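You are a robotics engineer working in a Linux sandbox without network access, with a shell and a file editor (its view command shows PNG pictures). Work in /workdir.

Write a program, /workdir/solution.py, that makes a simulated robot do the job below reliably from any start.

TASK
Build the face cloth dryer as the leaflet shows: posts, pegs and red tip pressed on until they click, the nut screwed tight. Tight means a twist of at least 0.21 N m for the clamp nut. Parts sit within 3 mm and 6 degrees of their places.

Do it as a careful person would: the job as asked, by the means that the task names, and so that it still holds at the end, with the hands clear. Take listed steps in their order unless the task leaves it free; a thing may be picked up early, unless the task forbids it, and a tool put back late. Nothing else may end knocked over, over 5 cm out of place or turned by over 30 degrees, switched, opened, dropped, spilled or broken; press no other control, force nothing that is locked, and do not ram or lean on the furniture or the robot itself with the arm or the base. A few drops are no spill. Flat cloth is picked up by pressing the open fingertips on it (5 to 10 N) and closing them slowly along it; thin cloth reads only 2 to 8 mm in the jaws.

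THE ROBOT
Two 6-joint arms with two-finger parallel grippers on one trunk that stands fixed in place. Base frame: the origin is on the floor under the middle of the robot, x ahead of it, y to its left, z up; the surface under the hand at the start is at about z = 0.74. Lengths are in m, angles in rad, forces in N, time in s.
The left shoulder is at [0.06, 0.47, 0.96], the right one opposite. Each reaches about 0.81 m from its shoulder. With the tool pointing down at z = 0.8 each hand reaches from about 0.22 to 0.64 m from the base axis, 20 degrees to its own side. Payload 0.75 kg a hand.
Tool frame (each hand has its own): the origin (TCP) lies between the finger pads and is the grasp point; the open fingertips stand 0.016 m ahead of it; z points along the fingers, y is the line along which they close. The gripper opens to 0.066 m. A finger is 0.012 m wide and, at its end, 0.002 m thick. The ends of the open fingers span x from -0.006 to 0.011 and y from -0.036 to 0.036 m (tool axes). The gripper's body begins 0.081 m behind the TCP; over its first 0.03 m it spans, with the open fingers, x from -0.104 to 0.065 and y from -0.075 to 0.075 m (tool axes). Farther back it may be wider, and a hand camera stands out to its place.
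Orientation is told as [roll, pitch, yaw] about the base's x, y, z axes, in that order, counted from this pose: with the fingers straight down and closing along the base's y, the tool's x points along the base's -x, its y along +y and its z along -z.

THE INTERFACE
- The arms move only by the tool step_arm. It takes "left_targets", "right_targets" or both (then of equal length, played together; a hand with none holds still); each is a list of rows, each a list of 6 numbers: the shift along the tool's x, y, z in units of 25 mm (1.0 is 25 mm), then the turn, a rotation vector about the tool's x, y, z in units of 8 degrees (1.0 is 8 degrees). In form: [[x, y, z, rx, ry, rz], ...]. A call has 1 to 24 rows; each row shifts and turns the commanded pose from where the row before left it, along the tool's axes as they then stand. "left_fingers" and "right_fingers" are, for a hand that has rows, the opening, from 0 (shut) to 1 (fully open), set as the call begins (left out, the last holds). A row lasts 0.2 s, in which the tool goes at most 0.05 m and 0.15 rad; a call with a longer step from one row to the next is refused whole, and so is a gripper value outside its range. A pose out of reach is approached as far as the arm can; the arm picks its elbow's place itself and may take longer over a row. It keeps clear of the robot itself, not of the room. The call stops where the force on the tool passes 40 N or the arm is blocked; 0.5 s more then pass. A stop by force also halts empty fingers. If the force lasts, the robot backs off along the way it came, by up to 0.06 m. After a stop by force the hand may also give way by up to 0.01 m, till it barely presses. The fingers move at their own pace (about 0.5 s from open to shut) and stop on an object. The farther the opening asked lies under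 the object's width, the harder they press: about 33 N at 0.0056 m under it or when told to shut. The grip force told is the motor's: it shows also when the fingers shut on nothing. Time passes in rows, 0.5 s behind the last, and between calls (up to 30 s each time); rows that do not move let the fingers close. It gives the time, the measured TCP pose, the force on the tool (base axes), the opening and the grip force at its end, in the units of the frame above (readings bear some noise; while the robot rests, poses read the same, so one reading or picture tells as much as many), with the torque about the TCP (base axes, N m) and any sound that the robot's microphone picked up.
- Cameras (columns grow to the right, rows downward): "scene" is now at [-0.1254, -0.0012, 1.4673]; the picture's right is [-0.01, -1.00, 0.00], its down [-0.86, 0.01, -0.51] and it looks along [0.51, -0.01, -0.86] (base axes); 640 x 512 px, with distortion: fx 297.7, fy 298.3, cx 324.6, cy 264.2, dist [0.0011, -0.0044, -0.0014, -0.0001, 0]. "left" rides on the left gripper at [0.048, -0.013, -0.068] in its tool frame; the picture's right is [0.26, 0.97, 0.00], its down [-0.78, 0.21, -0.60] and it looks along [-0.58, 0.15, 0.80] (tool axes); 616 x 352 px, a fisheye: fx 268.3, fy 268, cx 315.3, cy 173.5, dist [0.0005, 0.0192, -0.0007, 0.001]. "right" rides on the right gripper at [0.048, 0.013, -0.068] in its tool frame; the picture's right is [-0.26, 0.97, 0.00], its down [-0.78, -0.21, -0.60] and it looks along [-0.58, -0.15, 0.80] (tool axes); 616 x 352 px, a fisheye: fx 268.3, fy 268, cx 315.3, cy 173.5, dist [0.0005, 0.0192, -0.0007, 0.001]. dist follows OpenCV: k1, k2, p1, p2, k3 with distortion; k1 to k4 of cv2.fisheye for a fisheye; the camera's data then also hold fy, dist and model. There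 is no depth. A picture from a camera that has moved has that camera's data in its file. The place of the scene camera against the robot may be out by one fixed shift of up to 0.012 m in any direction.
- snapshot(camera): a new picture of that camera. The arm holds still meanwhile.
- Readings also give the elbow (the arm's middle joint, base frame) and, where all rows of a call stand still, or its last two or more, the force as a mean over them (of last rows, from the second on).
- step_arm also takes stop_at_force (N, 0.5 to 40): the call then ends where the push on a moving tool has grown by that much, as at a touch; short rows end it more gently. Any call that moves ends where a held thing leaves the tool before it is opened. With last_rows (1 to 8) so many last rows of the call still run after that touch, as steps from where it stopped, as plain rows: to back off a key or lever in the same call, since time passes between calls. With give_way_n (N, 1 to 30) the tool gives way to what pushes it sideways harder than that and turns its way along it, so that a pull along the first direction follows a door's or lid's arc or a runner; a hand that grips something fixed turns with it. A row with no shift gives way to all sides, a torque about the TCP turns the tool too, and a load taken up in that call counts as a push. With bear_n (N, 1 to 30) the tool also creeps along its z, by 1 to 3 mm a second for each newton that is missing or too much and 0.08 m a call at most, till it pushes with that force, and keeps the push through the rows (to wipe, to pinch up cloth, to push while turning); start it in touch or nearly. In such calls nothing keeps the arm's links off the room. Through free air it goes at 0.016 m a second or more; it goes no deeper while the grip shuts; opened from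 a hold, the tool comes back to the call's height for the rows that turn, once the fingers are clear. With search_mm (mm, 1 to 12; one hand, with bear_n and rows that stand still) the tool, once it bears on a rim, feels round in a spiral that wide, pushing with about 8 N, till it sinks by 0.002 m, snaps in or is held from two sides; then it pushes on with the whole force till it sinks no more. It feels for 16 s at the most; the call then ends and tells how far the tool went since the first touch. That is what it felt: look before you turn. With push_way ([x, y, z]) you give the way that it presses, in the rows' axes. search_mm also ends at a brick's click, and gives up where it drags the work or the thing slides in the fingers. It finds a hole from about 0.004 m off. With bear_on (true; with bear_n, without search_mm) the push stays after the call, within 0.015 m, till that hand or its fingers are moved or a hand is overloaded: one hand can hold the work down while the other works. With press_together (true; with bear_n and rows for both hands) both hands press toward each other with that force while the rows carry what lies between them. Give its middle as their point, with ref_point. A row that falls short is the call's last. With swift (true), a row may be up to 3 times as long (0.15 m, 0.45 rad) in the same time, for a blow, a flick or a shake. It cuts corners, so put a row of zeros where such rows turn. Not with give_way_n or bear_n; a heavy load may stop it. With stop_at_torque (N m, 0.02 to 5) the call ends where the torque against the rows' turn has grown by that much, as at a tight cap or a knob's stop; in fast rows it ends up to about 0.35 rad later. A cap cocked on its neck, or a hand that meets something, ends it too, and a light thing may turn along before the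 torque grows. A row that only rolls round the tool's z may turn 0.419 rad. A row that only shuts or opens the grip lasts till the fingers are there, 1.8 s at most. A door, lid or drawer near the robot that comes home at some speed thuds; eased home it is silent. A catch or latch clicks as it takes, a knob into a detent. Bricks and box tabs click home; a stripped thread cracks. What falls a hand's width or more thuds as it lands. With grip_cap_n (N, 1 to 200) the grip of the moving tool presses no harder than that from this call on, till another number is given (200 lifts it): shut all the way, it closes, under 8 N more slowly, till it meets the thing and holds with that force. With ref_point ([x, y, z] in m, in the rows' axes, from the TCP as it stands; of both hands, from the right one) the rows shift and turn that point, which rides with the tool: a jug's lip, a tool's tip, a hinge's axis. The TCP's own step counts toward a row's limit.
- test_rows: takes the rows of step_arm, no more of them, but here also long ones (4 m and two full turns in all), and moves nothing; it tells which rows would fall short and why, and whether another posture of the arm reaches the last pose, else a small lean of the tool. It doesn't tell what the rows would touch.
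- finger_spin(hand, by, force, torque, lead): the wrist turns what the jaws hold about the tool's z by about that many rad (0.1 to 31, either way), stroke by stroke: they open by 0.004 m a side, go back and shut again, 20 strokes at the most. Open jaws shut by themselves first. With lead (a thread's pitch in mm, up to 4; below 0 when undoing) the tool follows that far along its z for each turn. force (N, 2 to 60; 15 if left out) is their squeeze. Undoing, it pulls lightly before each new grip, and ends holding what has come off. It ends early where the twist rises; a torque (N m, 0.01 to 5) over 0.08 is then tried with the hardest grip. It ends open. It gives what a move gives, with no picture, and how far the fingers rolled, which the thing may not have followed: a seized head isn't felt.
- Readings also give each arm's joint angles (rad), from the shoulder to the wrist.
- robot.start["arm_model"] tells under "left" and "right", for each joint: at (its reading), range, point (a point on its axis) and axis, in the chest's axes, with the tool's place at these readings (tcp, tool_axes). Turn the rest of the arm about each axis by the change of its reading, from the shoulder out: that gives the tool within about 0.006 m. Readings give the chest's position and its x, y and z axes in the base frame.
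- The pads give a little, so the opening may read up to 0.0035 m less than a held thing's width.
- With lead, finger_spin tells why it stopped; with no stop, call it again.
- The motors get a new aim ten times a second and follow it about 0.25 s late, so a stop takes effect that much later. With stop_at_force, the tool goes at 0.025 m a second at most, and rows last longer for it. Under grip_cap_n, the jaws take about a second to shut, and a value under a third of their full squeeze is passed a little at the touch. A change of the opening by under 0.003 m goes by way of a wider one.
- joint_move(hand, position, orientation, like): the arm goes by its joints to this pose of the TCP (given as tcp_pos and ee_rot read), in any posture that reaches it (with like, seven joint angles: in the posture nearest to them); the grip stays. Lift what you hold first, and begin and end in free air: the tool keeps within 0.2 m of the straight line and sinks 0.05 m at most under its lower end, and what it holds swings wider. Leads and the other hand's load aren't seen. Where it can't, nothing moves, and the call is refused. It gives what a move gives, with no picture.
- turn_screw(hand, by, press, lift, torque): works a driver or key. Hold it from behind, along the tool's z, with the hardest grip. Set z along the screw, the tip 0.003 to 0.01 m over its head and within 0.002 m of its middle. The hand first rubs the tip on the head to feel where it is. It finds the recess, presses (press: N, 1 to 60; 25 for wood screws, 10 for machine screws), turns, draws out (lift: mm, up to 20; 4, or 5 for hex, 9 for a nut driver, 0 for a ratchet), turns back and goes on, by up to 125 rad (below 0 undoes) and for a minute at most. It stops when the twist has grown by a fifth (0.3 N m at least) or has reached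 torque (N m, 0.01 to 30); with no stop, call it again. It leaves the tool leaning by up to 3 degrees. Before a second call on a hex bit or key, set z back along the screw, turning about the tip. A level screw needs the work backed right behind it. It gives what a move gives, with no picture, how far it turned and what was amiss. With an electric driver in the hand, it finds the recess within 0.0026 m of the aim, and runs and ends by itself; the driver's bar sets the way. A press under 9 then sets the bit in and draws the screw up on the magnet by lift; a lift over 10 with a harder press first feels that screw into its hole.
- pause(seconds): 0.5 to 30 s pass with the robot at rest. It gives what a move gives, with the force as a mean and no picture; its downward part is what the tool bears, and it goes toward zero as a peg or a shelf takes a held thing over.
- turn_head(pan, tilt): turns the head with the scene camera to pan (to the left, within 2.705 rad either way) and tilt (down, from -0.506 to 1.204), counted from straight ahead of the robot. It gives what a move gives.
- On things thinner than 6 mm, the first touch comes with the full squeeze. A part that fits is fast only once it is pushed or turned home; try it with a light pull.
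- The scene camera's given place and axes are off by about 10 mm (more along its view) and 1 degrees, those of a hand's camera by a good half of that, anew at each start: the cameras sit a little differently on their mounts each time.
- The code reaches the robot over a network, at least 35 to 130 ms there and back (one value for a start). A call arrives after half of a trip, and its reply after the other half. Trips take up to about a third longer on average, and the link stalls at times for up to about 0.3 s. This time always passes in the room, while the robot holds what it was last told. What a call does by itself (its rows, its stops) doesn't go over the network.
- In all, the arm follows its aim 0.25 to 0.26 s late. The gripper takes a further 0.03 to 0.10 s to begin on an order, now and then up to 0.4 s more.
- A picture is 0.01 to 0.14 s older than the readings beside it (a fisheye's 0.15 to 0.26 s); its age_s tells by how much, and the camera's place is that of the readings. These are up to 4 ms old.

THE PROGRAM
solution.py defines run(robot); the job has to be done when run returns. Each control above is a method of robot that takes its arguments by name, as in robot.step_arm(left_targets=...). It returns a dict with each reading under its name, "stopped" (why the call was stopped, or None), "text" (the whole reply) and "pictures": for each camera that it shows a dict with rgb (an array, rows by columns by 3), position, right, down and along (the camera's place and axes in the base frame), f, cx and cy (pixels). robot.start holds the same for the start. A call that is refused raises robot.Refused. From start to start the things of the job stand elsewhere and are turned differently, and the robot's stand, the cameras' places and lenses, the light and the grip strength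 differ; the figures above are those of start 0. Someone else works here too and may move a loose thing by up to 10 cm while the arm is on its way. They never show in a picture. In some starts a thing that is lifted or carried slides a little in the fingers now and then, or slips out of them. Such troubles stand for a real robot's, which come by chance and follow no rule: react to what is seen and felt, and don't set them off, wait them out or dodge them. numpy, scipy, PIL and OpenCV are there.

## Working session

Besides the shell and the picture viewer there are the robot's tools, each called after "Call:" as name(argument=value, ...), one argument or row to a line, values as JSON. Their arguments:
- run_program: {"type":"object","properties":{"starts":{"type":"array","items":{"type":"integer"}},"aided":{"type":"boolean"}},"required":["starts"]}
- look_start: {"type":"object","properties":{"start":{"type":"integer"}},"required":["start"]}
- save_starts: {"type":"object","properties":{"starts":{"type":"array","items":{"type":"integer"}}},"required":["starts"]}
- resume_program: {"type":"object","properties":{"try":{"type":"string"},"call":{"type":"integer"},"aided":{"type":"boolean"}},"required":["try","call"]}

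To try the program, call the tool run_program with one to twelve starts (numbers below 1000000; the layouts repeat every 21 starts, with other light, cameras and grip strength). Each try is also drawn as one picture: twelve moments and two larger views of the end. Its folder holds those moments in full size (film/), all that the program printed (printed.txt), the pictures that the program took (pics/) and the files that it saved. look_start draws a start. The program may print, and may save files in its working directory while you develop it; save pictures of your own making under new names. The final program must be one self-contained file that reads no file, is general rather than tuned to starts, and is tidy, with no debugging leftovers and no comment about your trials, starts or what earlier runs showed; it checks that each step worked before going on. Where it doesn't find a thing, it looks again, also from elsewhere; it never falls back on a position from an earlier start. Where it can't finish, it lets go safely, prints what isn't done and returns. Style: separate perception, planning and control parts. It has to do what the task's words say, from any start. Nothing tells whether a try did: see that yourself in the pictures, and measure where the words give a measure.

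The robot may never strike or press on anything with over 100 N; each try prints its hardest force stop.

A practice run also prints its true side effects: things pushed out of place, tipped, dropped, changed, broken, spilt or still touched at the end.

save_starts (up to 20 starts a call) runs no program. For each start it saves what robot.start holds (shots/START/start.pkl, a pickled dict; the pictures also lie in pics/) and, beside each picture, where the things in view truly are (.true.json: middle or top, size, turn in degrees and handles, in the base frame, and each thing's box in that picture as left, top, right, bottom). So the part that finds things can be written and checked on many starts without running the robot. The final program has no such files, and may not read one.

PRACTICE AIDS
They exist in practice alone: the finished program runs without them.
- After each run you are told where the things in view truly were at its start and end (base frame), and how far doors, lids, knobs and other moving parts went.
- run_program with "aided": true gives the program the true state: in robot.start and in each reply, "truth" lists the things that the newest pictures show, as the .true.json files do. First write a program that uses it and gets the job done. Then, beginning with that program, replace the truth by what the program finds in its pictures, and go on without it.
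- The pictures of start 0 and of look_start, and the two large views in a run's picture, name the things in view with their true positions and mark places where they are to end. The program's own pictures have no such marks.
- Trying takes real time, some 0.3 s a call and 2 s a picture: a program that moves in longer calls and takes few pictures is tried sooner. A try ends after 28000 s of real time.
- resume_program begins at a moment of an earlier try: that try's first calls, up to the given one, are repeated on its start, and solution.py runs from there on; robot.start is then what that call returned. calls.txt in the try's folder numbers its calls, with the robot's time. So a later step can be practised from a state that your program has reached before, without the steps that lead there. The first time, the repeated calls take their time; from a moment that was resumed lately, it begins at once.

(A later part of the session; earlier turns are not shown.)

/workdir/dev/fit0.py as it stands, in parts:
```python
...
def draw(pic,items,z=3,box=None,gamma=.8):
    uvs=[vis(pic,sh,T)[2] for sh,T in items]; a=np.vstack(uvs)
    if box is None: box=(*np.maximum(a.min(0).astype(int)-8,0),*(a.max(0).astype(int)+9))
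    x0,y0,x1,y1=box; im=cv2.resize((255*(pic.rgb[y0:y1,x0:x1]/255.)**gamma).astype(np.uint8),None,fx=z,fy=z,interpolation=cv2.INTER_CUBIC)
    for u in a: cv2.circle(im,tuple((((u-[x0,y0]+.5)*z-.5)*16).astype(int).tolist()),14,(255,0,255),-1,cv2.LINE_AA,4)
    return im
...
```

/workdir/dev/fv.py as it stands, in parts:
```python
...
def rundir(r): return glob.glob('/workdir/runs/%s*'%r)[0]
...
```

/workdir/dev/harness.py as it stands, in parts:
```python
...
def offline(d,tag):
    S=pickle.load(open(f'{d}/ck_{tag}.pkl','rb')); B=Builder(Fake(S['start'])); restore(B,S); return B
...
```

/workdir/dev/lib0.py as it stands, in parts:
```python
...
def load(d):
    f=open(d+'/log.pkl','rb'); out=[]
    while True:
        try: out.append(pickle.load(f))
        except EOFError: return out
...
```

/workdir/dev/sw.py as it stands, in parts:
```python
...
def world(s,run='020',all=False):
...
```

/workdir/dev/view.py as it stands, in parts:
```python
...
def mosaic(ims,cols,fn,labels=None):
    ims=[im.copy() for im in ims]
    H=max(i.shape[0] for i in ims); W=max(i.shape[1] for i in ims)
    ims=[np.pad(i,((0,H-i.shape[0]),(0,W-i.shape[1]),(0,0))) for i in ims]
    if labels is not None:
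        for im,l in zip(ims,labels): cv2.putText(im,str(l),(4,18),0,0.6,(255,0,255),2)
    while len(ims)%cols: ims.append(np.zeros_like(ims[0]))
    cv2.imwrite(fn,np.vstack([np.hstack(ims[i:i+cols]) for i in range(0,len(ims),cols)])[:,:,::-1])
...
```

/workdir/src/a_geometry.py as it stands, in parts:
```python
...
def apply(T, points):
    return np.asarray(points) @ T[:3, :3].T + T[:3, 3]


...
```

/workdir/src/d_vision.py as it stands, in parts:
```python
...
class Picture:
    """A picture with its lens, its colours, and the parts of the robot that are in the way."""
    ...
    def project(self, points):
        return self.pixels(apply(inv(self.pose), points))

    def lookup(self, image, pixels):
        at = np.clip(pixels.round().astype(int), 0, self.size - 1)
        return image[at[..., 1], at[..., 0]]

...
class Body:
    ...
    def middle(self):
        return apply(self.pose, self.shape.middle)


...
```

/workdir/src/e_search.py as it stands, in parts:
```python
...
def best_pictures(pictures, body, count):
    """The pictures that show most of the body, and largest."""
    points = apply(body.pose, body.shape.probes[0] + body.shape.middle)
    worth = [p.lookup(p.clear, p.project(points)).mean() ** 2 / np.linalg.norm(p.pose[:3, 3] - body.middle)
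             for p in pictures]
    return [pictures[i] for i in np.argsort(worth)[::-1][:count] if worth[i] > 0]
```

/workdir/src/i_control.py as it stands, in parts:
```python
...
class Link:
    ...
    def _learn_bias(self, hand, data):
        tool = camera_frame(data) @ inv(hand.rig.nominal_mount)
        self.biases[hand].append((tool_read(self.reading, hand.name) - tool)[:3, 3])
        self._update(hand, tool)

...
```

```bash
cd /workdir; cat src/e_search.py; grep -n "COLOURS\|def colour\|def hue\|def classes" src/d_vision.py
```

```text
# ======================================================================
# Perception: finding things in pictures
# ======================================================================

def grid(low, high, spacing):
    axes = [np.arange(a, b + spacing / 2, spacing) for a, b in zip(low, high)]
    return np.stack(np.meshgrid(*axes, indexing="ij"), -1)


def rotations(vectors):
    return Rotation.from_rotvec(vectors).as_matrix()


def ground_at(places, bodies, table):
    """The height of the table, or of a board among these bodies, at these places."""
    ground = np.full(places.shape[:-1], table)
    for board in (body for body in bodies if body.colour == "wood"):
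        local = apply(inv(board.pose), places)[..., :2]
        ground[((local > board.shape.low[:2] + 2 * MM) & (local < board.shape.high[:2] - 2 * MM)).all(-1)] = board.pose[2, 3]
    return ground


def balance_white(rig, pictures, table):
    """Set the rig's white to the shade of the bare table."""
    points = grid([0.3, -0.55, table], [0.8, 0.55, table], 8 * MM).reshape(-1, 3)
    shades = []
    for picture in pictures:
        pixels = picture.project(points)
        shades.append(picture.lookup(cv2.blur(picture.rgb, (5, 5)), pixels[picture.lookup(picture.clear, pixels)]) + 4.0)
    shades = np.vstack(shades)
    tint = np.log(shades[:, [0, 2]] / shades[:, 1:2])
    plain = (np.abs(tint - [-0.05, -0.1]) < [0.35, 0.25]).all(1)
    plain &= shades[:, 1] > 0.6 * np.percentile(shades[plain, 1], 80)
    plain &= np.abs(tint[:, 0] - np.percentile(tint[plain, 0], 30)) < 0.03
    rig.white = np.median(shades[plain], 0)
    for picture in pictures:
        picture.refresh()


def covered(picture, bodies, grow=2):
    """The mask of all that these bodies take up in the picture; of a board, only its sockets count."""
    mask = np.zeros(picture.clear.shape, np.uint8)
    to_camera = inv(picture.pose)
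    for body in bodies:
        for skin in body.shape.coarse_skins[:-1 if body.colour == "wood" else None]:
            seen = apply(to_camera @ body.pose, skin)
            seen = seen[seen[:, 2] > 0.1 * np.linalg.norm(seen, axis=1)]
            if len(seen) > 2:
                cv2.fillConvexPoly(mask, cv2.convexHull(picture.pixels(seen).round().astype(np.int32)), 1)
    return cv2.dilate(mask, np.ones((2 * grow + 1,) * 2, np.uint8)) > 0


class Judge:
    """Rates rival poses of a body by how much of its colour they cover and how many edges they match."""

    def __init__(self, pictures, body, others):
        self.pictures, self.others, self.gains = pictures, [other for other in others if other is not body], []
        near = [other for other in self.others if np.linalg.norm(other.middle - body.middle) < 0.25]
        for picture in pictures if body.colour else ():
            shows = picture.colour(body.colour)
            alike = covered(picture, [other for other in near if other.colour == body.colour], 0)
            before = covered(picture, [other for other in in_the_way(picture, body, near) if not behind(picture, other, body)])
            self.gains.append((picture, (shows * ~alike - (1 - shows) * ~before) * picture.clear))

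    def coverage(self, trials):
        totals = np.array([sum(gain[covered(picture, [trial], 0)].sum() for picture, gain in self.gains) for trial in trials])
        return totals / max(totals.max(), 1)

    def merits(self, trials):
        return self.coverage(trials) + [support(self.pictures, trial, self.others)[0] for trial in trials]

    def reconsider(self, body):
        """Give the body that one of its lookalike poses which explains the pictures best."""
        trials = [body.moved(body.pose @ change) for change in body.shape.lookalikes]
        best = trials[:1] + [trials[1 + i] for i in np.argsort(-self.coverage(trials)[1:])[:3]]
        for trial in best[1:]:
            Fit(self.pictures, {trial: spread(3, 8)}, self.others, steady=True).run((), (3, 2, 1.5, 1.2))
        body.pose = best[np.argmax(self.merits(best) + 0.03 * np.eye(len(best))[0])].pose


def behind(picture, body, other):
    eye = picture.pose[:3, 3]
    return np.linalg.norm(body.middle - eye) > np.linalg.norm(other.middle - eye) + body.shape.radius


def find_boards(picture, table, size=(317 * MM, 266 * MM), cell=4 * MM):
    """Frames at the middles of the two wooden boards, the left one first; None if not both show."""
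    peaks = []
    plane = grid([-0.45, -0.9, 0], [0.45, 0.9, 0], cell)[:, :, 0]
    inner, outer = (tuple(int((side + grown) / cell) | 1 for side in size[::-1]) for grown in (0, 0.04))
    for yaw in np.arange(-30, 31, 1.5) * DEG:
        points = apply(frame(rz(yaw), (0.55, 0, table + 8 * MM)), plane)
        pixels = picture.project(points.reshape(-1, 3)).reshape(*plane.shape[:2], 2)
        gain = (picture.lookup(picture.colour("wood"), pixels) - picture.lookup(picture.colour("table"), pixels))
        gain = gain * picture.lookup(picture.clear, pixels)
        within, around = (cv2.boxFilter(gain, -1, box, normalize=False) for box in (inner, outer))
        score = within / np.prod(inner) - (around - within) / (np.prod(outer) - np.prod(inner))
        for _ in range(2):
            best = np.unravel_index(score.argmax(), score.shape)
            peaks.append((score[best], frame(rz(yaw), points[best])))
            score[:, max(best[1] - inner[0], 0):best[1] + inner[0]] = -1
    peaks.sort(key=lambda peak: -peak[0])
    second = next(peak for peak in peaks if np.linalg.norm((peak[1] - peaks[0][1])[:3, 3]) > size[1])
    return sorted([peaks[0][1], second[1]], key=lambda T: -T[1, 3]) if second[0] > 0.6 else None


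def find_leaflet(picture, shape, table, rack):
    """The pose behind the rack at which the card's face best covers white, with bare table round it."""
    _, y1, z1 = shape.high
    slope = shape.corners[0][shape.corners[0][:, 2].argmax(), 0] / z1
    face = np.array([[z * slope, y, z] for z in np.linspace(0.01, z1 / 2, 5) for y in np.linspace(0.01 - y1, y1 - 0.01, 15)])
    around = np.array([[-0.012, y, 0] for y in np.linspace(-y1, y1, 20)] +
                      [[x, side * (y1 + 0.03), 0] for x in np.linspace(0, 0.06, 5) for side in (1, -1)])
    white, places = picture.colour("white"), grid([0.3, -0.2, 0], [0.5, 0.08, 0], 6 * MM).reshape(-1, 3)
    places = places + [*rack[:2, 3], table]
    best = (0, None)
    for yaw in np.arange(-14, 15, 2) * DEG:
        share = [picture.lookup(white, picture.project((places[:, None] + probes @ rz(yaw).T).reshape(-1, 3)))
                 .reshape(len(places), -1).mean(1) for probes in (face, around)]
        score = share[0] - 0.5 * share[1]
        if score.max() > best[0]:
            best = (score.max(), frame(rz(yaw), places[score.argmax()]))
    return best[1]


def find_table_edge(pictures, guess, span):
    """A frame on the table's edge, with its x pointing into the table, from one that is roughly so."""
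    plane = grid([-0.1, span[0], 0], [0.1, span[1], 0], 2 * MM)[:, ::10, 0]
    shows, sees = np.zeros(plane.shape[:2]), np.full(plane.shape[:2], 1e-3)
    for picture in pictures:
        pixels = picture.project(apply(guess, plane.reshape(-1, 3))).reshape(*plane.shape[:2], 2)
        shade = picture.lookup(picture.luma_chroma[..., 0], pixels) / picture.rig.white.mean()
        sees += picture.lookup(picture.clear, pixels)
        shows += picture.lookup(picture.clear, pixels) * ramp(shade, 0.4, 0.7)
    total = np.cumsum(shows / sees, 0)
    step = (total[16:] - 2 * total[8:-8] + total[:-16]) / 8 * (sees[:-16] > 0.5)
    x, y, _ = plane[step.argmax(0) + 8, np.arange(plane.shape[1])][step.max(0) > 0.4].T
    if len(x) < 6:
        return None
    slope = theilslopes(x, y)[0]
    return guess @ frame(rz(-slope), (np.median(x - slope * y), 0, 0))


class Finder:
    """Finds loose things of one shape and colour in a few pictures.

    The pictures vote on which cells of space hold the colour, poses are tried against these cells,
    and the best ones are fitted to the edges in the pictures, which confirm them or not.
    """

    CELL = 1.5 * MM
    LIKELY, CERTAIN = 0.5, 0.65

    def __init__(self, pictures, known, table, rng):
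        self.pictures, self.known, self.table, self.rng = pictures, list(known), table, rng

    def _weights(self, picture, points, pixels):
        return picture.lookup(self._free[picture], pixels) * ramp(np.linalg.norm(points - picture.pose[:3, 3], axis=1), 0.75, 0.25)

    def _votes(self, colour, points, pictures):
        shows, sees = np.zeros(len(points)), np.zeros(len(points))
        for picture in pictures:
            pixels = picture.project(points)
            weight = self._weights(picture, points, pixels)
            sees += weight
            shows += weight * picture.lookup(picture.colour(colour), pixels)
        return (shows / (sees + 0.15)) ** 2

    def _patches(self, colour, low, high):
        """Boxes on the table over which the colour shows, the largest first."""
        plane = grid([*low, 0], [*high, 0], 4 * MM)[:, :, 0]
        layers = [self._votes(colour, plane.reshape(-1, 3) + EZ * (self.table + height * MM), self.pictures)
                  for height in (6, 16, 28)]
        marked = (np.max(layers, 0).reshape(plane.shape[:2]) > 0.4).astype(np.uint8)
        count, labels = cv2.connectedComponents(cv2.dilate(marked, np.ones((5, 5), np.uint8)))
        patches = [plane[(labels == i) & (marked > 0)] for i in range(1, count)]
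        return sorted((patch for patch in patches if len(patch) > 4), key=len, reverse=True)

    def _guesses(self, body, patch, upright):
        """The few distinct poses that best fill the patch's cells."""
        shape, rng = body.shape, self.rng
        cell = max(self.CELL, shape.radius / 25)
        low = np.r_[patch.min(0)[:2] - 0.02, self.table - 0.015]
        cells = grid(low, np.r_[patch.max(0)[:2] + 0.02, self.table + 0.07], cell)
        patch = patch + EZ * self.table
        pictures = sorted(self.pictures, key=lambda p: -self._weights(p, patch, p.project(patch)).sum())[:6]
        coarse = self._votes(body.colour, cells[::2, ::2, ::2].reshape(-1, 3), pictures) > 0.1
        near = binary_dilation(coarse.reshape(cells[::2, ::2, ::2].shape[:3]))
        near = near[np.ix_(*(np.arange(n) // 2 for n in cells.shape[:3]))]
        filled = np.zeros(near.shape)
        filled[near] = self._votes(body.colour, cells[near], pictures)
        filled[[0, -1]] = filled[:, [0, -1]] = filled[:, :, [0, -1]] = 0
        seeds = cells[(filled > 0.4) & (cells[..., 2] > self.table) & (cells[..., 2] < self.table + 0.05)]
        if len(seeds) < 5:
            return []
        inner, shell = shape.probes
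        probes, ground = np.vstack([inner, shell]), ground_at(cells[:, :, 0], self.known, self.table)
        worth = np.r_[np.full(len(inner), 1 / len(inner)), np.full(len(shell), -0.5 / len(shell))]

        def score(R, p):
            if len(p) > 2000:
                return np.concatenate([score(R[i:i + 2000], p[i:i + 2000]) for i in range(0, len(p), 2000)])
            at = probes @ R.transpose(0, 2, 1) + p[:, None]
            i, j, k = np.clip(((at - low) / cell + 0.5).astype(int), 0, np.array(filled.shape) - 1).transpose(2, 0, 1)
            lowest = (at[..., 2] - ground[i, j])[:, :len(inner)].min(1)
            astray = 0.3 * ramp(lowest, 0, -6 * MM) + 0.2 * ramp(lowest, 5 * MM, 20 * MM) + 3 * (p[:, 2] - self.table - 0.015)
            astray = astray + upright * (ramp(R[:, 2, 2], 0.95, 0.8) + 0.1 * ramp(R[:, 2, 2], 1, 0.95) ** 0.5)
            return filled[i, j, k] @ worth - astray

        count = 4000 if upright else 30000
        rests = shape.rests[:1] if upright else shape.rests
        R = rotations(rng.uniform(-np.pi, np.pi, (count, 1)) * EZ) @ rests[rng.integers(len(rests), size=count)]
        R = rotations(rng.normal(size=(count, 3)) * rng.choice([0, 0.1, 0.3], (count, 1))) @ R
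        p = seeds[rng.integers(len(seeds), size=count)] - (R @ inner[rng.integers(len(inner), size=count), :, None])[..., 0]
        scores = score(R, p)
        for keep, size in ((500, 5), (350, 4), (250, 3), (180, 2), (120, 1.5), (90, 1), (70, 0.7)):
            keep //= 4 if upright else 1
            best = np.argsort(-scores)[:keep]
            steps = rng.normal(size=(keep, 24, 6)) * size * MM * (rng.random((keep, 24, 6)) < 0.5)
            steps[:, 0] = 0
            turns = (steps[..., 3:] * shape.turn_scale).reshape(-1, 3)
            R, p = R[best].repeat(24, 0) @ rotations(turns), p[best].repeat(24, 0) + steps[..., :3].reshape(-1, 3)
            scores = score(R, p)
            winners = scores.reshape(keep, 24).argmax(1) + 24 * np.arange(keep)
            R, p, scores = R[winners], p[winners], scores[winners]
        guesses = []
        for i in np.argsort(-scores):
            pose = frame(R[i], p[i]) @ shift(*-shape.middle)
            if scores[i] > max(0.3, scores.max() - 0.15) and all(shape.differs(pose, other) for other in guesses):
                guesses.append(pose)
        return guesses[:3]

    def _confirmed(self, body, guesses):
        """The best of the guesses once fitted to the edges, and the share of these that the pictures confirm."""
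        trials = [body.moved(pose) for pose in guesses]
        pictures = best_pictures(self.pictures, trials[0], 4)
        judge, jitters = Judge(pictures, trials[0], self.known), [picture.jitter for picture in pictures]
        for trial in trials:
            Fit(pictures, {trial: spread(4, 5 if body.kind.stands else 8)}, self.known, steady=True).run((5, 3), (2.5, 2, 1.5, 1.2))
            judge.reconsider(trial)
        trials.append(body.moved(guesses[0]))
        Fit(pictures, {trials[-1]: spread(3, 5)}, self.known, steady=True).lock_on(self.rng).run((), (1.2,))
        best = trials[judge.merits(trials).argmax()]
        Fit(pictures, {best: spread(1, 2)}, self.known, jitter=3).run((), (2, 1.5, 1.2))
        share, count = support(pictures, best, self.known)
        for picture, jitter in zip(pictures, jitters):
            picture.jitter = jitter
        return share * min(1, count / 40), best.pose

    def find(self, bodies, low, high, upright=False):
        """Give poses to as many of these like bodies as show between two corners."""
        waiting, weak, colour = list(bodies), [], bodies[0].colour
        self._free = {picture: picture.clear & ~covered(picture, picture.other_hands) for picture in self.pictures}
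        self._mask(self.known, colour)
        patches = self._patches(colour, low, high)
        while patches and waiting:
            patch, body = patches.pop(0), waiting[0]
            guesses = self._guesses(body, patch, upright) if len(patch) * (4 * MM) ** 2 > 0.25 * body.shape.least_shadow else []
            share, pose = self._confirmed(body, guesses) if guesses else (0, None)
            if share < self.CERTAIN:
                weak.append((share, pose))
                continue
            self._take(waiting, pose)
            rest = patch[body.shape.distance(apply(inv(pose), np.c_[patch[:, :2], np.full(len(patch), body.middle[2])])) > 6 * MM]
            if len(rest) > 4:
                patches.insert(0, rest)
        for share, pose in sorted(weak, key=lambda trial: -trial[0]):
            if waiting and share > self.LIKELY:
                self._take(waiting, pose)

    def _mask(self, bodies, colour):
        """Leave out the pixels that known bodies explain, or in which they may hide the colour."""
        for picture, free in self._free.items():
            free &= ~covered(picture, [body for body in bodies if body.colour in (colour, "white", None) or colour not in TINTS])
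            free &= ~covered(picture, bodies, 1) | (picture.colour(colour) > 0.5)

    def _take(self, waiting, pose):
        body = waiting.pop(0)
        body.pose = pose
        self.known.append(body)
        self._mask([body], body.colour)


def best_pictures(pictures, body, count):
    """The pictures that show most of the body, and largest."""
    points = apply(body.pose, body.shape.probes[0] + body.shape.middle)
    worth = [p.lookup(p.clear, p.project(points)).mean() ** 2 / np.linalg.norm(p.pose[:3, 3] - body.middle)
             for p in pictures]
    return [pictures[i] for i in np.argsort(worth)[::-1][:count] if worth[i] > 0]
126:    def colour(self, name):
```

```bash
cd /workdir; sed -n '1,175p' src/d_vision.py; grep -n "def lookalikes" -A28 src/a_geometry.py; grep -n "def rests" -A22 src/a_geometry.py;  grep -n "def differs" -A14 src/a_geometry.py
```

```text
# ======================================================================
# Perception: cameras, pictures and the fitting of shapes to their edges
# ======================================================================

TINTS = ("teal", "yellow", "red")


class Rig:
    """Where a camera truly is. A hand's rig also knows the errors of its arm's readings.

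    Its errors: six joint offsets, a shift of the base, and a twist of the camera on its mount.
    """

    HAND_SIGMA = np.r_[np.array([.5, .5, .5, 1., 1.5, 6.]) * DEG, [1 * MM] * 3, [6 * MM] * 3, [1 * DEG] * 3]
    HEAD_SIGMA = np.r_[[1e-7] * 9, [10 * MM] * 3, [1 * DEG] * 3]

    def __init__(self, mount, chain=None):
        self.chain, self.nominal_mount = chain, mount
        self.errors = np.zeros(15)
        self.sigma = self.HAND_SIGMA if chain else self.HEAD_SIGMA
        self.white = np.full(3, 150.0)

    @property
    def mount(self):
        return nudge(self.nominal_mount, self.errors[9:])

    def tool(self, joints_read):
        if not self.chain:
            return np.eye(4)
        return shift(*self.errors[6:9]) @ self.chain.tool(joints_read + self.errors[:6])

    def sensitivity(self, joints_read):
        """How the tool and the camera move with the errors: twists about the base's origin."""
        tool, camera = np.zeros((6, 15)), np.zeros((6, 15))
        T = self.tool(joints_read)
        if self.chain:
            tool[:, :6] = self.chain.jacobian(joints_read + self.errors[:6], -self.errors[6:9])
            tool[:3, 6:9] = np.eye(3)
        camera[:, 9:] = about_origin((T @ self.mount)[:3, 3]) @ np.kron(np.eye(2), T[:3, :3])
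        return tool, tool + camera


def about_origin(point):
    """The matrix that restates a twist about this point as a twist about the origin."""
    M = np.eye(6)
    M[:3, 3:] = np.cross(np.eye(3), point)
    return M


def camera_frame(data):
    u, _, v = np.linalg.svd(np.c_[data["right"], data["down"], data["along"]])
    return frame(u @ v, data["position"])


def ramp(x, zero, one):
    return np.clip((x - zero) / (one - zero), 0, 1)


class Picture:
    """A picture with its lens, its colours, and the parts of the robot that are in the way."""

    def __init__(self, data, rig, joints_read=None, opening=0.0, other_hands=()):
        self.rgb, self.rig, self.joints_read, self.opening = data["rgb"], rig, joints_read, opening
        self.focal = np.array([data["f"], data.get("fy", data["f"])])
        self.middle = np.array([data["cx"], data["cy"]])
        self.warp, self.fisheye = np.array(data["dist"]), data["model"] == "fisheye"
        self.size = np.array(self.rgb.shape[1::-1])
        self.other_hands = list(other_hands)
        self.jitter = np.zeros(6)
        self.luma_chroma = cv2.cvtColor(self.rgb.astype(np.float32), cv2.COLOR_RGB2YCrCb)
        self.refresh()

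    def refresh(self):
        """Redo what depends on the rig: the colour maps and the mask of the hand's own fingers."""
        self._colours, self._nearness = {}, None
        self.in_lens = np.ones(self.rgb.shape[:2], bool)
        if self.fisheye:
            lit = np.argwhere(cv2.blur(self.rgb.max(2), (3, 3)) > 30)[::7, ::-1]
            v, u = np.indices(self.in_lens.shape)
            reach = min(np.linalg.norm(lit - self.middle, axis=1).max(initial=0), 1.15 * self.focal[0]) - 6
            self.in_lens = np.hypot(u - self.middle[0], v - self.middle[1]) < reach
        self.in_lens[:3], self.in_lens[-3:], self.in_lens[:, :3], self.in_lens[:, -3:] = (False,) * 4
        self.clear = self.in_lens & ~self._fingers() if self.rig.chain else self.in_lens

    def _fingers(self):
        mask = np.zeros(self.rgb.shape[:2], np.uint8)
        for side in finger_frames(self.opening):
            for outline in FINGER_SKINS:
                seen = apply(inv(self.rig.mount) @ side, outline)
                pixels = self.pixels(seen[seen[:, 2] > 2 * MM])
                if len(pixels) > 2:
                    cv2.fillConvexPoly(mask, cv2.convexHull(pixels.round().astype(np.int32)), 1)
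        return cv2.dilate(mask, np.ones((7, 7), np.uint8)) > 0

    @property
    def tool(self):
        return nudge(self.rig.tool(self.joints_read), self.jitter)

    @property
    def pose(self):
        return self.tool @ self.rig.mount

    def pixels(self, points):
        """Where points given in the camera's frame show."""
        k = self.warp
        if self.fisheye:
            r = np.maximum(np.hypot(points[:, 0], points[:, 1]), 1e-9)
            angle = np.minimum(np.arctan2(r, points[:, 2]), 1.6)
            a2 = angle * angle
            flat = points[:, :2] * (angle * (1 + a2 * (k[0] + a2 * (k[1] + a2 * (k[2] + a2 * k[3])))) / r)[:, None]
        else:
            x = np.clip(points[:, :2] / np.maximum(points[:, 2:], 1e-6), -2, 2)
            r2, xy = (x * x).sum(1, keepdims=True), x[:, :1] * x[:, 1:]
            flat = x * (1 + r2 * (k[0] + r2 * (k[1] + r2 * k[4]))) + 2 * xy * k[2:4] + (r2 + 2 * x * x) * k[3:1:-1]
        return flat * self.focal + self.middle

    def project(self, points):
        return self.pixels(apply(inv(self.pose), points))

    def lookup(self, image, pixels):
        at = np.clip(pixels.round().astype(int), 0, self.size - 1)
        return image[at[..., 1], at[..., 0]]

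    def colour(self, name):
        """How surely each pixel has this colour, from 0 to 1, against the table's own shade."""
        if name not in self._colours:
            level = (cv2.GaussianBlur(self.rgb.astype(np.float32), (0, 0), 0.6) + 4) / self.rig.white.astype(np.float32)
            red, blue = np.log(level[..., 0] / level[..., 1]), np.log(level[..., 2] / level[..., 1])
            light, plain = level.mean(2), ramp(np.hypot(red, blue), 0.4, 0.25)
            self._colours[name] = {
                "teal": lambda: ramp(red, -0.15, -0.5) * ramp(blue, -0.7, -0.4) * ramp(level[..., 1], 0.08, 0.16),
                "yellow": lambda: ramp(blue + 1.5 * red, -0.15, -0.55) * ramp(red, -0.1, 0.05) * ramp(light, 0.1, 0.2),
                "red": lambda: ramp(red + 0.7 * np.minimum(blue, 0), 0.25, 0.6) * ramp(level[..., 0], 0.15, 0.3),
                "wood": lambda: ramp(red, 0.12, 0.28) * ramp(blue, -0.12, -0.3) * ramp(light, 0.08, 0.16),
                "white": lambda: ramp(red, 0.26, 0.18) * ramp(np.abs(blue), 0.35, 0.25) * np.maximum(
                    ramp(red, 0.02, 0.055) * ramp(light, 0.55, 0.72), ramp(light, 1.25, 1.4)),
                "dark": lambda: plain * ramp(light, 0.68, 0.52),
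                "table": lambda: ramp(np.hypot(2 * red, blue), 0.16, 0.08) * ramp(light, 0.5, 0.65) * ramp(light, 1.4, 1.2),
            }[name]().astype(np.float32)
        return self._colours[name]

    def profiles(self, image, pixels, normals, steps):
        """The image along each normal, at these steps from its pixel."""
        total = 0
        for aside in (-0.8, 0.0, 0.8):
            at = (pixels + aside * normals[:, ::-1] * [1, -1])[:, None] + normals[:, None] * steps[None, :, None]
            at = at.astype(np.float32)
            total = total + cv2.remap(image, at[..., 0], at[..., 1], cv2.INTER_LINEAR, borderMode=cv2.BORDER_REPLICATE)
        return total / 3

    @cached_property
    def slopes(self):
        smooth = cv2.GaussianBlur(self.luma_chroma, (0, 0), 0.6)
        return [cv2.Scharr(smooth, -1, *order, scale=1 / 32) for order in ((1, 0), (0, 1))]

    def edge_nearness(self):
        """For eight directions of the normal: 255 on a clear edge of that direction, fading with distance."""
        if self._nearness is not None:
            return self._nearness
        du, dv = self.slopes
        gain = 150 / self.rig.white.mean() / (cv2.GaussianBlur(self.luma_chroma[..., 0], (0, 0), 0.6) + 10)
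        squares = np.array([(np.cos(a) * du + np.sin(a) * dv) ** 2 @ [1, 4, 4] * gain for a in np.arange(8) * np.pi / 8], np.float32)
        most, near = squares.max(0) + 1e-9, np.ones((3, 3), np.uint8)
        crest = ramp(10 * np.sqrt(most), 0.8, 4) * ramp(most / cv2.dilate(most, near), 0.4, 0.9)
        maps = np.where(self.clear, crest * (squares / most) ** 4, 0.3).astype(np.float32)
        for layer in maps:
            for _ in range(9):
                np.maximum(layer, 0.72 * cv2.dilate(layer, near), out=layer)
        self._nearness = (255 * maps).astype(np.uint8)
        return self._nearness

    def alignment(self, pixels, normals):
        """How well edges of the picture run through these pixels and across their normals, from 0 to 1."""
303:    def lookalikes(self):
304-        """Changes of pose, none at first, that leave most of its outline where it is."""
305-        if self.spine is not None:
306-            return [self.spine @ frame(rz(k * np.pi / 4) @ rx(flip)) @ inv(self.spine) for flip in (0, np.pi) for k in range(8)]
307-        return [frame(rz(k * np.pi / 9)) for k in range(3 if self.symmetry == 6 else 1)]
308-
309-    def differs(self, A, B):
310-        """Whether two poses put the shape in clearly different places."""
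311-        if np.linalg.norm(apply(A, self.middle) - apply(B, self.middle)) > 5 * MM:
312-            return True
313-        turn = np.linalg.norm(offset(A, B)[3:]) if self.symmetry else angle_between(A[:3, 2], B[:3, 2])
314-        return turn > (0.15 if self.symmetry == 6 else 0.4)
315-
316-    def hides(self, points, eye, margin=-0.25 * MM):
317-        """Which points the solids, grown by the margin, hide from the eye."""
318-        normals, depth = self.all_planes[:, :3], self.all_planes[:, 3] - margin
319-        at_point, at_eye = points @ normals.T + depth, normals @ eye + depth
320-        slope = at_eye - at_point
321-        crossing = -at_point / np.where(np.abs(slope) < 1e-12, 1e-12, slope)
322-        enter = np.maximum.reduceat(np.where(slope < 0, crossing, 0.0), self.starts, axis=1)
323-        leave = np.minimum.reduceat(np.where(slope >= 0, crossing, 1.0), self.starts, axis=1)
324-        return (np.maximum(enter, 0) < np.minimum(leave, 1)).any(1)
325-
326-    def distance(self, points):
327-        """A lower bound of each point's distance from the solids; below 0 inside."""
328-        result = np.full(len(points), np.inf)
329-        for planes in self.planes:
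330-            np.minimum(result, (planes[:, :3] @ points.T + planes[:, 3:]).max(0), out=result)
331-        return result
275:    def rests(self):
276-        """Rotations in which it may rest: upright first, then on the widest faces of its hull."""
277-        hull = ConvexHull(np.vstack(self.corners))
278-        a, b, c = hull.points[hull.simplices].transpose(1, 0, 2)
279-        downs = [-EZ]
280-        for i in np.argsort(-np.linalg.norm(np.cross(b - a, c - a), axis=1)):
281-            if len(downs) < 8 and all(angle_between(hull.equations[i, :3], down) > 0.45 for down in downs):
282-                downs.append(hull.equations[i, :3])
283-        return np.array([turn_onto(down, -EZ) for down in downs])
284-
285-    @cached_property
286-    def turn_scale(self):
287-        """For each axis, the turn that moves the far corners by one metre."""
288-        half = (self.high - self.low) / 2
289-        return 1 / np.sqrt((half ** 2).sum() - half ** 2)
290-
291-    @cached_property
292-    def least_shadow(self):
293-        x, y, z = np.sort(self.high - self.low)
294-        return min(x * y, ConvexHull(np.vstack(self.corners)).volume / z * 2)
295-
296-    @cached_property
297-    def copies(self):
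309:    def differs(self, A, B):
310-        """Whether two poses put the shape in clearly different places."""
311-        if np.linalg.norm(apply(A, self.middle) - apply(B, self.middle)) > 5 * MM:
312-            return True
313-        turn = np.linalg.norm(offset(A, B)[3:]) if self.symmetry else angle_between(A[:3, 2], B[:3, 2])
314-        return turn > (0.15 if self.symmetry == 6 else 0.4)
315-
316-    def hides(self, points, eye, margin=-0.25 * MM):
317-        """Which points the solids, grown by the margin, hide from the eye."""
318-        normals, depth = self.all_planes[:, :3], self.all_planes[:, 3] - margin
319-        at_point, at_eye = points @ normals.T + depth, normals @ eye + depth
320-        slope = at_eye - at_point
321-        crossing = -at_point / np.where(np.abs(slope) < 1e-12, 1e-12, slope)
322-        enter = np.maximum.reduceat(np.where(slope < 0, crossing, 0.0), self.starts, axis=1)
323-        leave = np.minimum.reduceat(np.where(slope >= 0, crossing, 1.0), self.starts, axis=1)
```

```bash
cd /workdir/dev; python - <<'EOF'
from fv import *
ims=[]
for r in ('028_start10','028_start12','027_start3','027_start7','026_start5','026_start2'):
    d=rundir(r); L=load(d); B=offline(d,'survey'); H={h.name:h for h in B.world.hands}; pics=[]
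    for name,k,rep in L[:60]:
        if name=='snapshot' and k['camera']=='left':
            h=H['left']; B.link.reading=rep; B.link._learn_bias(h,rep['pictures']['left']); pics.append(Picture(rep['pictures']['left'],h.rig,h.joints,h.opening))
    post=B.world.parts['short post'][0]; p=best_pictures(pics,post,1)[0]; c=np.clip(p.project(post.middle[None])[0].astype(int),110,p.size-110)
    ims.append(draw(p,[],330,(c[0]-110,c[1]-110,c[0]+110,c[1]+110),gamma=1))
mosaic(ims,3,'/workdir/v/a.png')
EOF
```

```text
Traceback (most recent call last):
  File "<stdin>", line 7, in <module>
  File "/workdir/src/i_control.py", line 238, in _learn_bias
    self.biases[hand].append((tool_read(self.reading, hand.name) - tool)[:3, 3])
                              ~~~~~~~~~^^^^^^^^^^^^^^^^^^^^^^^^^
  File "/workdir/src/i_control.py", line 17, in tool_read
    turn = Rotation.from_euler("xyz", reading[side + "_ee_rot"]).as_matrix()
                                      ~~~~~~~^^^^^^^^^^^^^^^^^^
KeyError: 'left_ee_rot'
```

View /workdir/v/a.png

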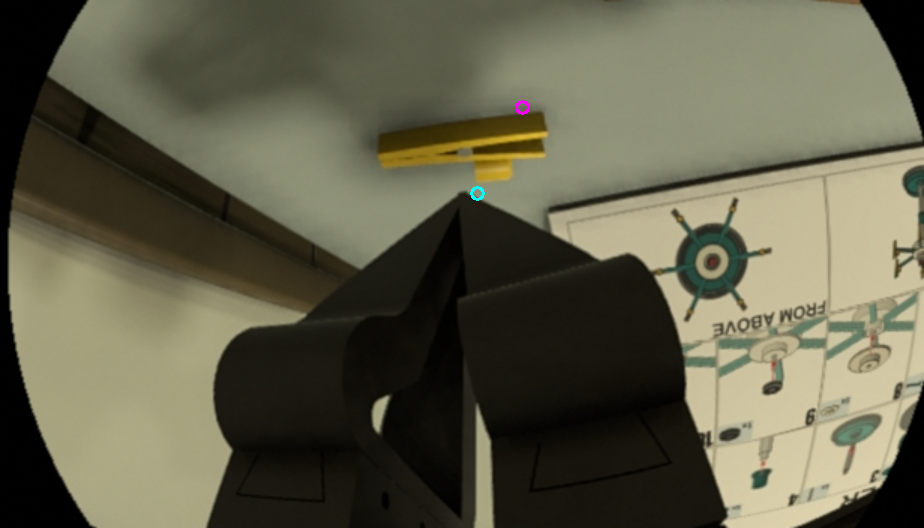

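```bash
cd /workdir/dev; cat > t99.py <<'EOF'
from fv import *
def survey_pics(r,upto=60,cams=('left','right')):
    d=rundir(r); L=load(d); B=offline(d,'survey'); H={h.name:h for h in B.world.hands}; pics=[]
    n=pickle.load(open(d+'/ck_survey.pkl','rb'))['n']
    for name,k,rep in L[:n+1]:
        if name!='snapshot': B.link.reading=rep
        elif k['camera'] in cams:
            h=H[k['camera']]; B.link._learn_bias(h,rep['pictures'][h.name]); pics.append(Picture(rep['pictures'][h.name],h.rig,h.joints,h.opening))
    return B,pics
if __name__=='__main__':
  ims=[]
  for r in ('028_start10','028_start12','027_start3','027_start7','026_start5','026_start2'):
    B,pics=survey_pics(r,cams=('left',))
    post=B.world.parts['short post'][0]; p=best_pictures(pics,post,1)[0]; c=np.clip(p.project(post.middle[None])[0].astype(int),110,p.size-110)
    ims.append(draw(p,[],330,(c[0]-110,c[1]-110,c[0]+110,c[1]+110),gamma=1))
    v=p.lookup(p.rgb,p.project(apply(post.pose,np.outer(np.linspace(.04,.1,5),EZ))))/p.rig.white; print(r,v.round(2).tolist())
  mosaic(ims,3,'/workdir/v/a.png')
EOF
python t99.py
```

```text
028_start10 [[0.65, 0.6, 0.56], [0.69, 0.65, 0.6], [0.72, 0.67, 0.64], [0.72, 0.68, 0.65], [0.7, 0.68, 0.65]]
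028_start12 [[0.72, 0.7, 0.68], [0.71, 0.71, 0.69], [0.73, 0.72, 0.7], [0.7, 0.7, 0.67], [0.68, 0.68, 0.67]]
027_start3 [[0.55, 0.41, 0.27], [0.56, 0.42, 0.28], [0.58, 0.44, 0.29], [0.56, 0.44, 0.32], [0.62, 0.51, 0.41]]
027_start7 [[0.68, 0.55, 0.43], [0.69, 0.61, 0.5], [0.7, 0.61, 0.53], [0.71, 0.66, 0.6], [0.9, 0.86, 0.86]]
026_start5 [[0.7, 0.65, 0.63], [0.7, 0.67, 0.65], [0.68, 0.68, 0.67], [0.68, 0.71, 0.7], [0.65, 0.68, 0.67]]
026_start2 [[0.74, 0.72, 0.69], [0.75, 0.74, 0.72], [0.74, 0.74, 0.72], [0.73, 0.72, 0.72], [0.66, 0.66, 0.67]]
```

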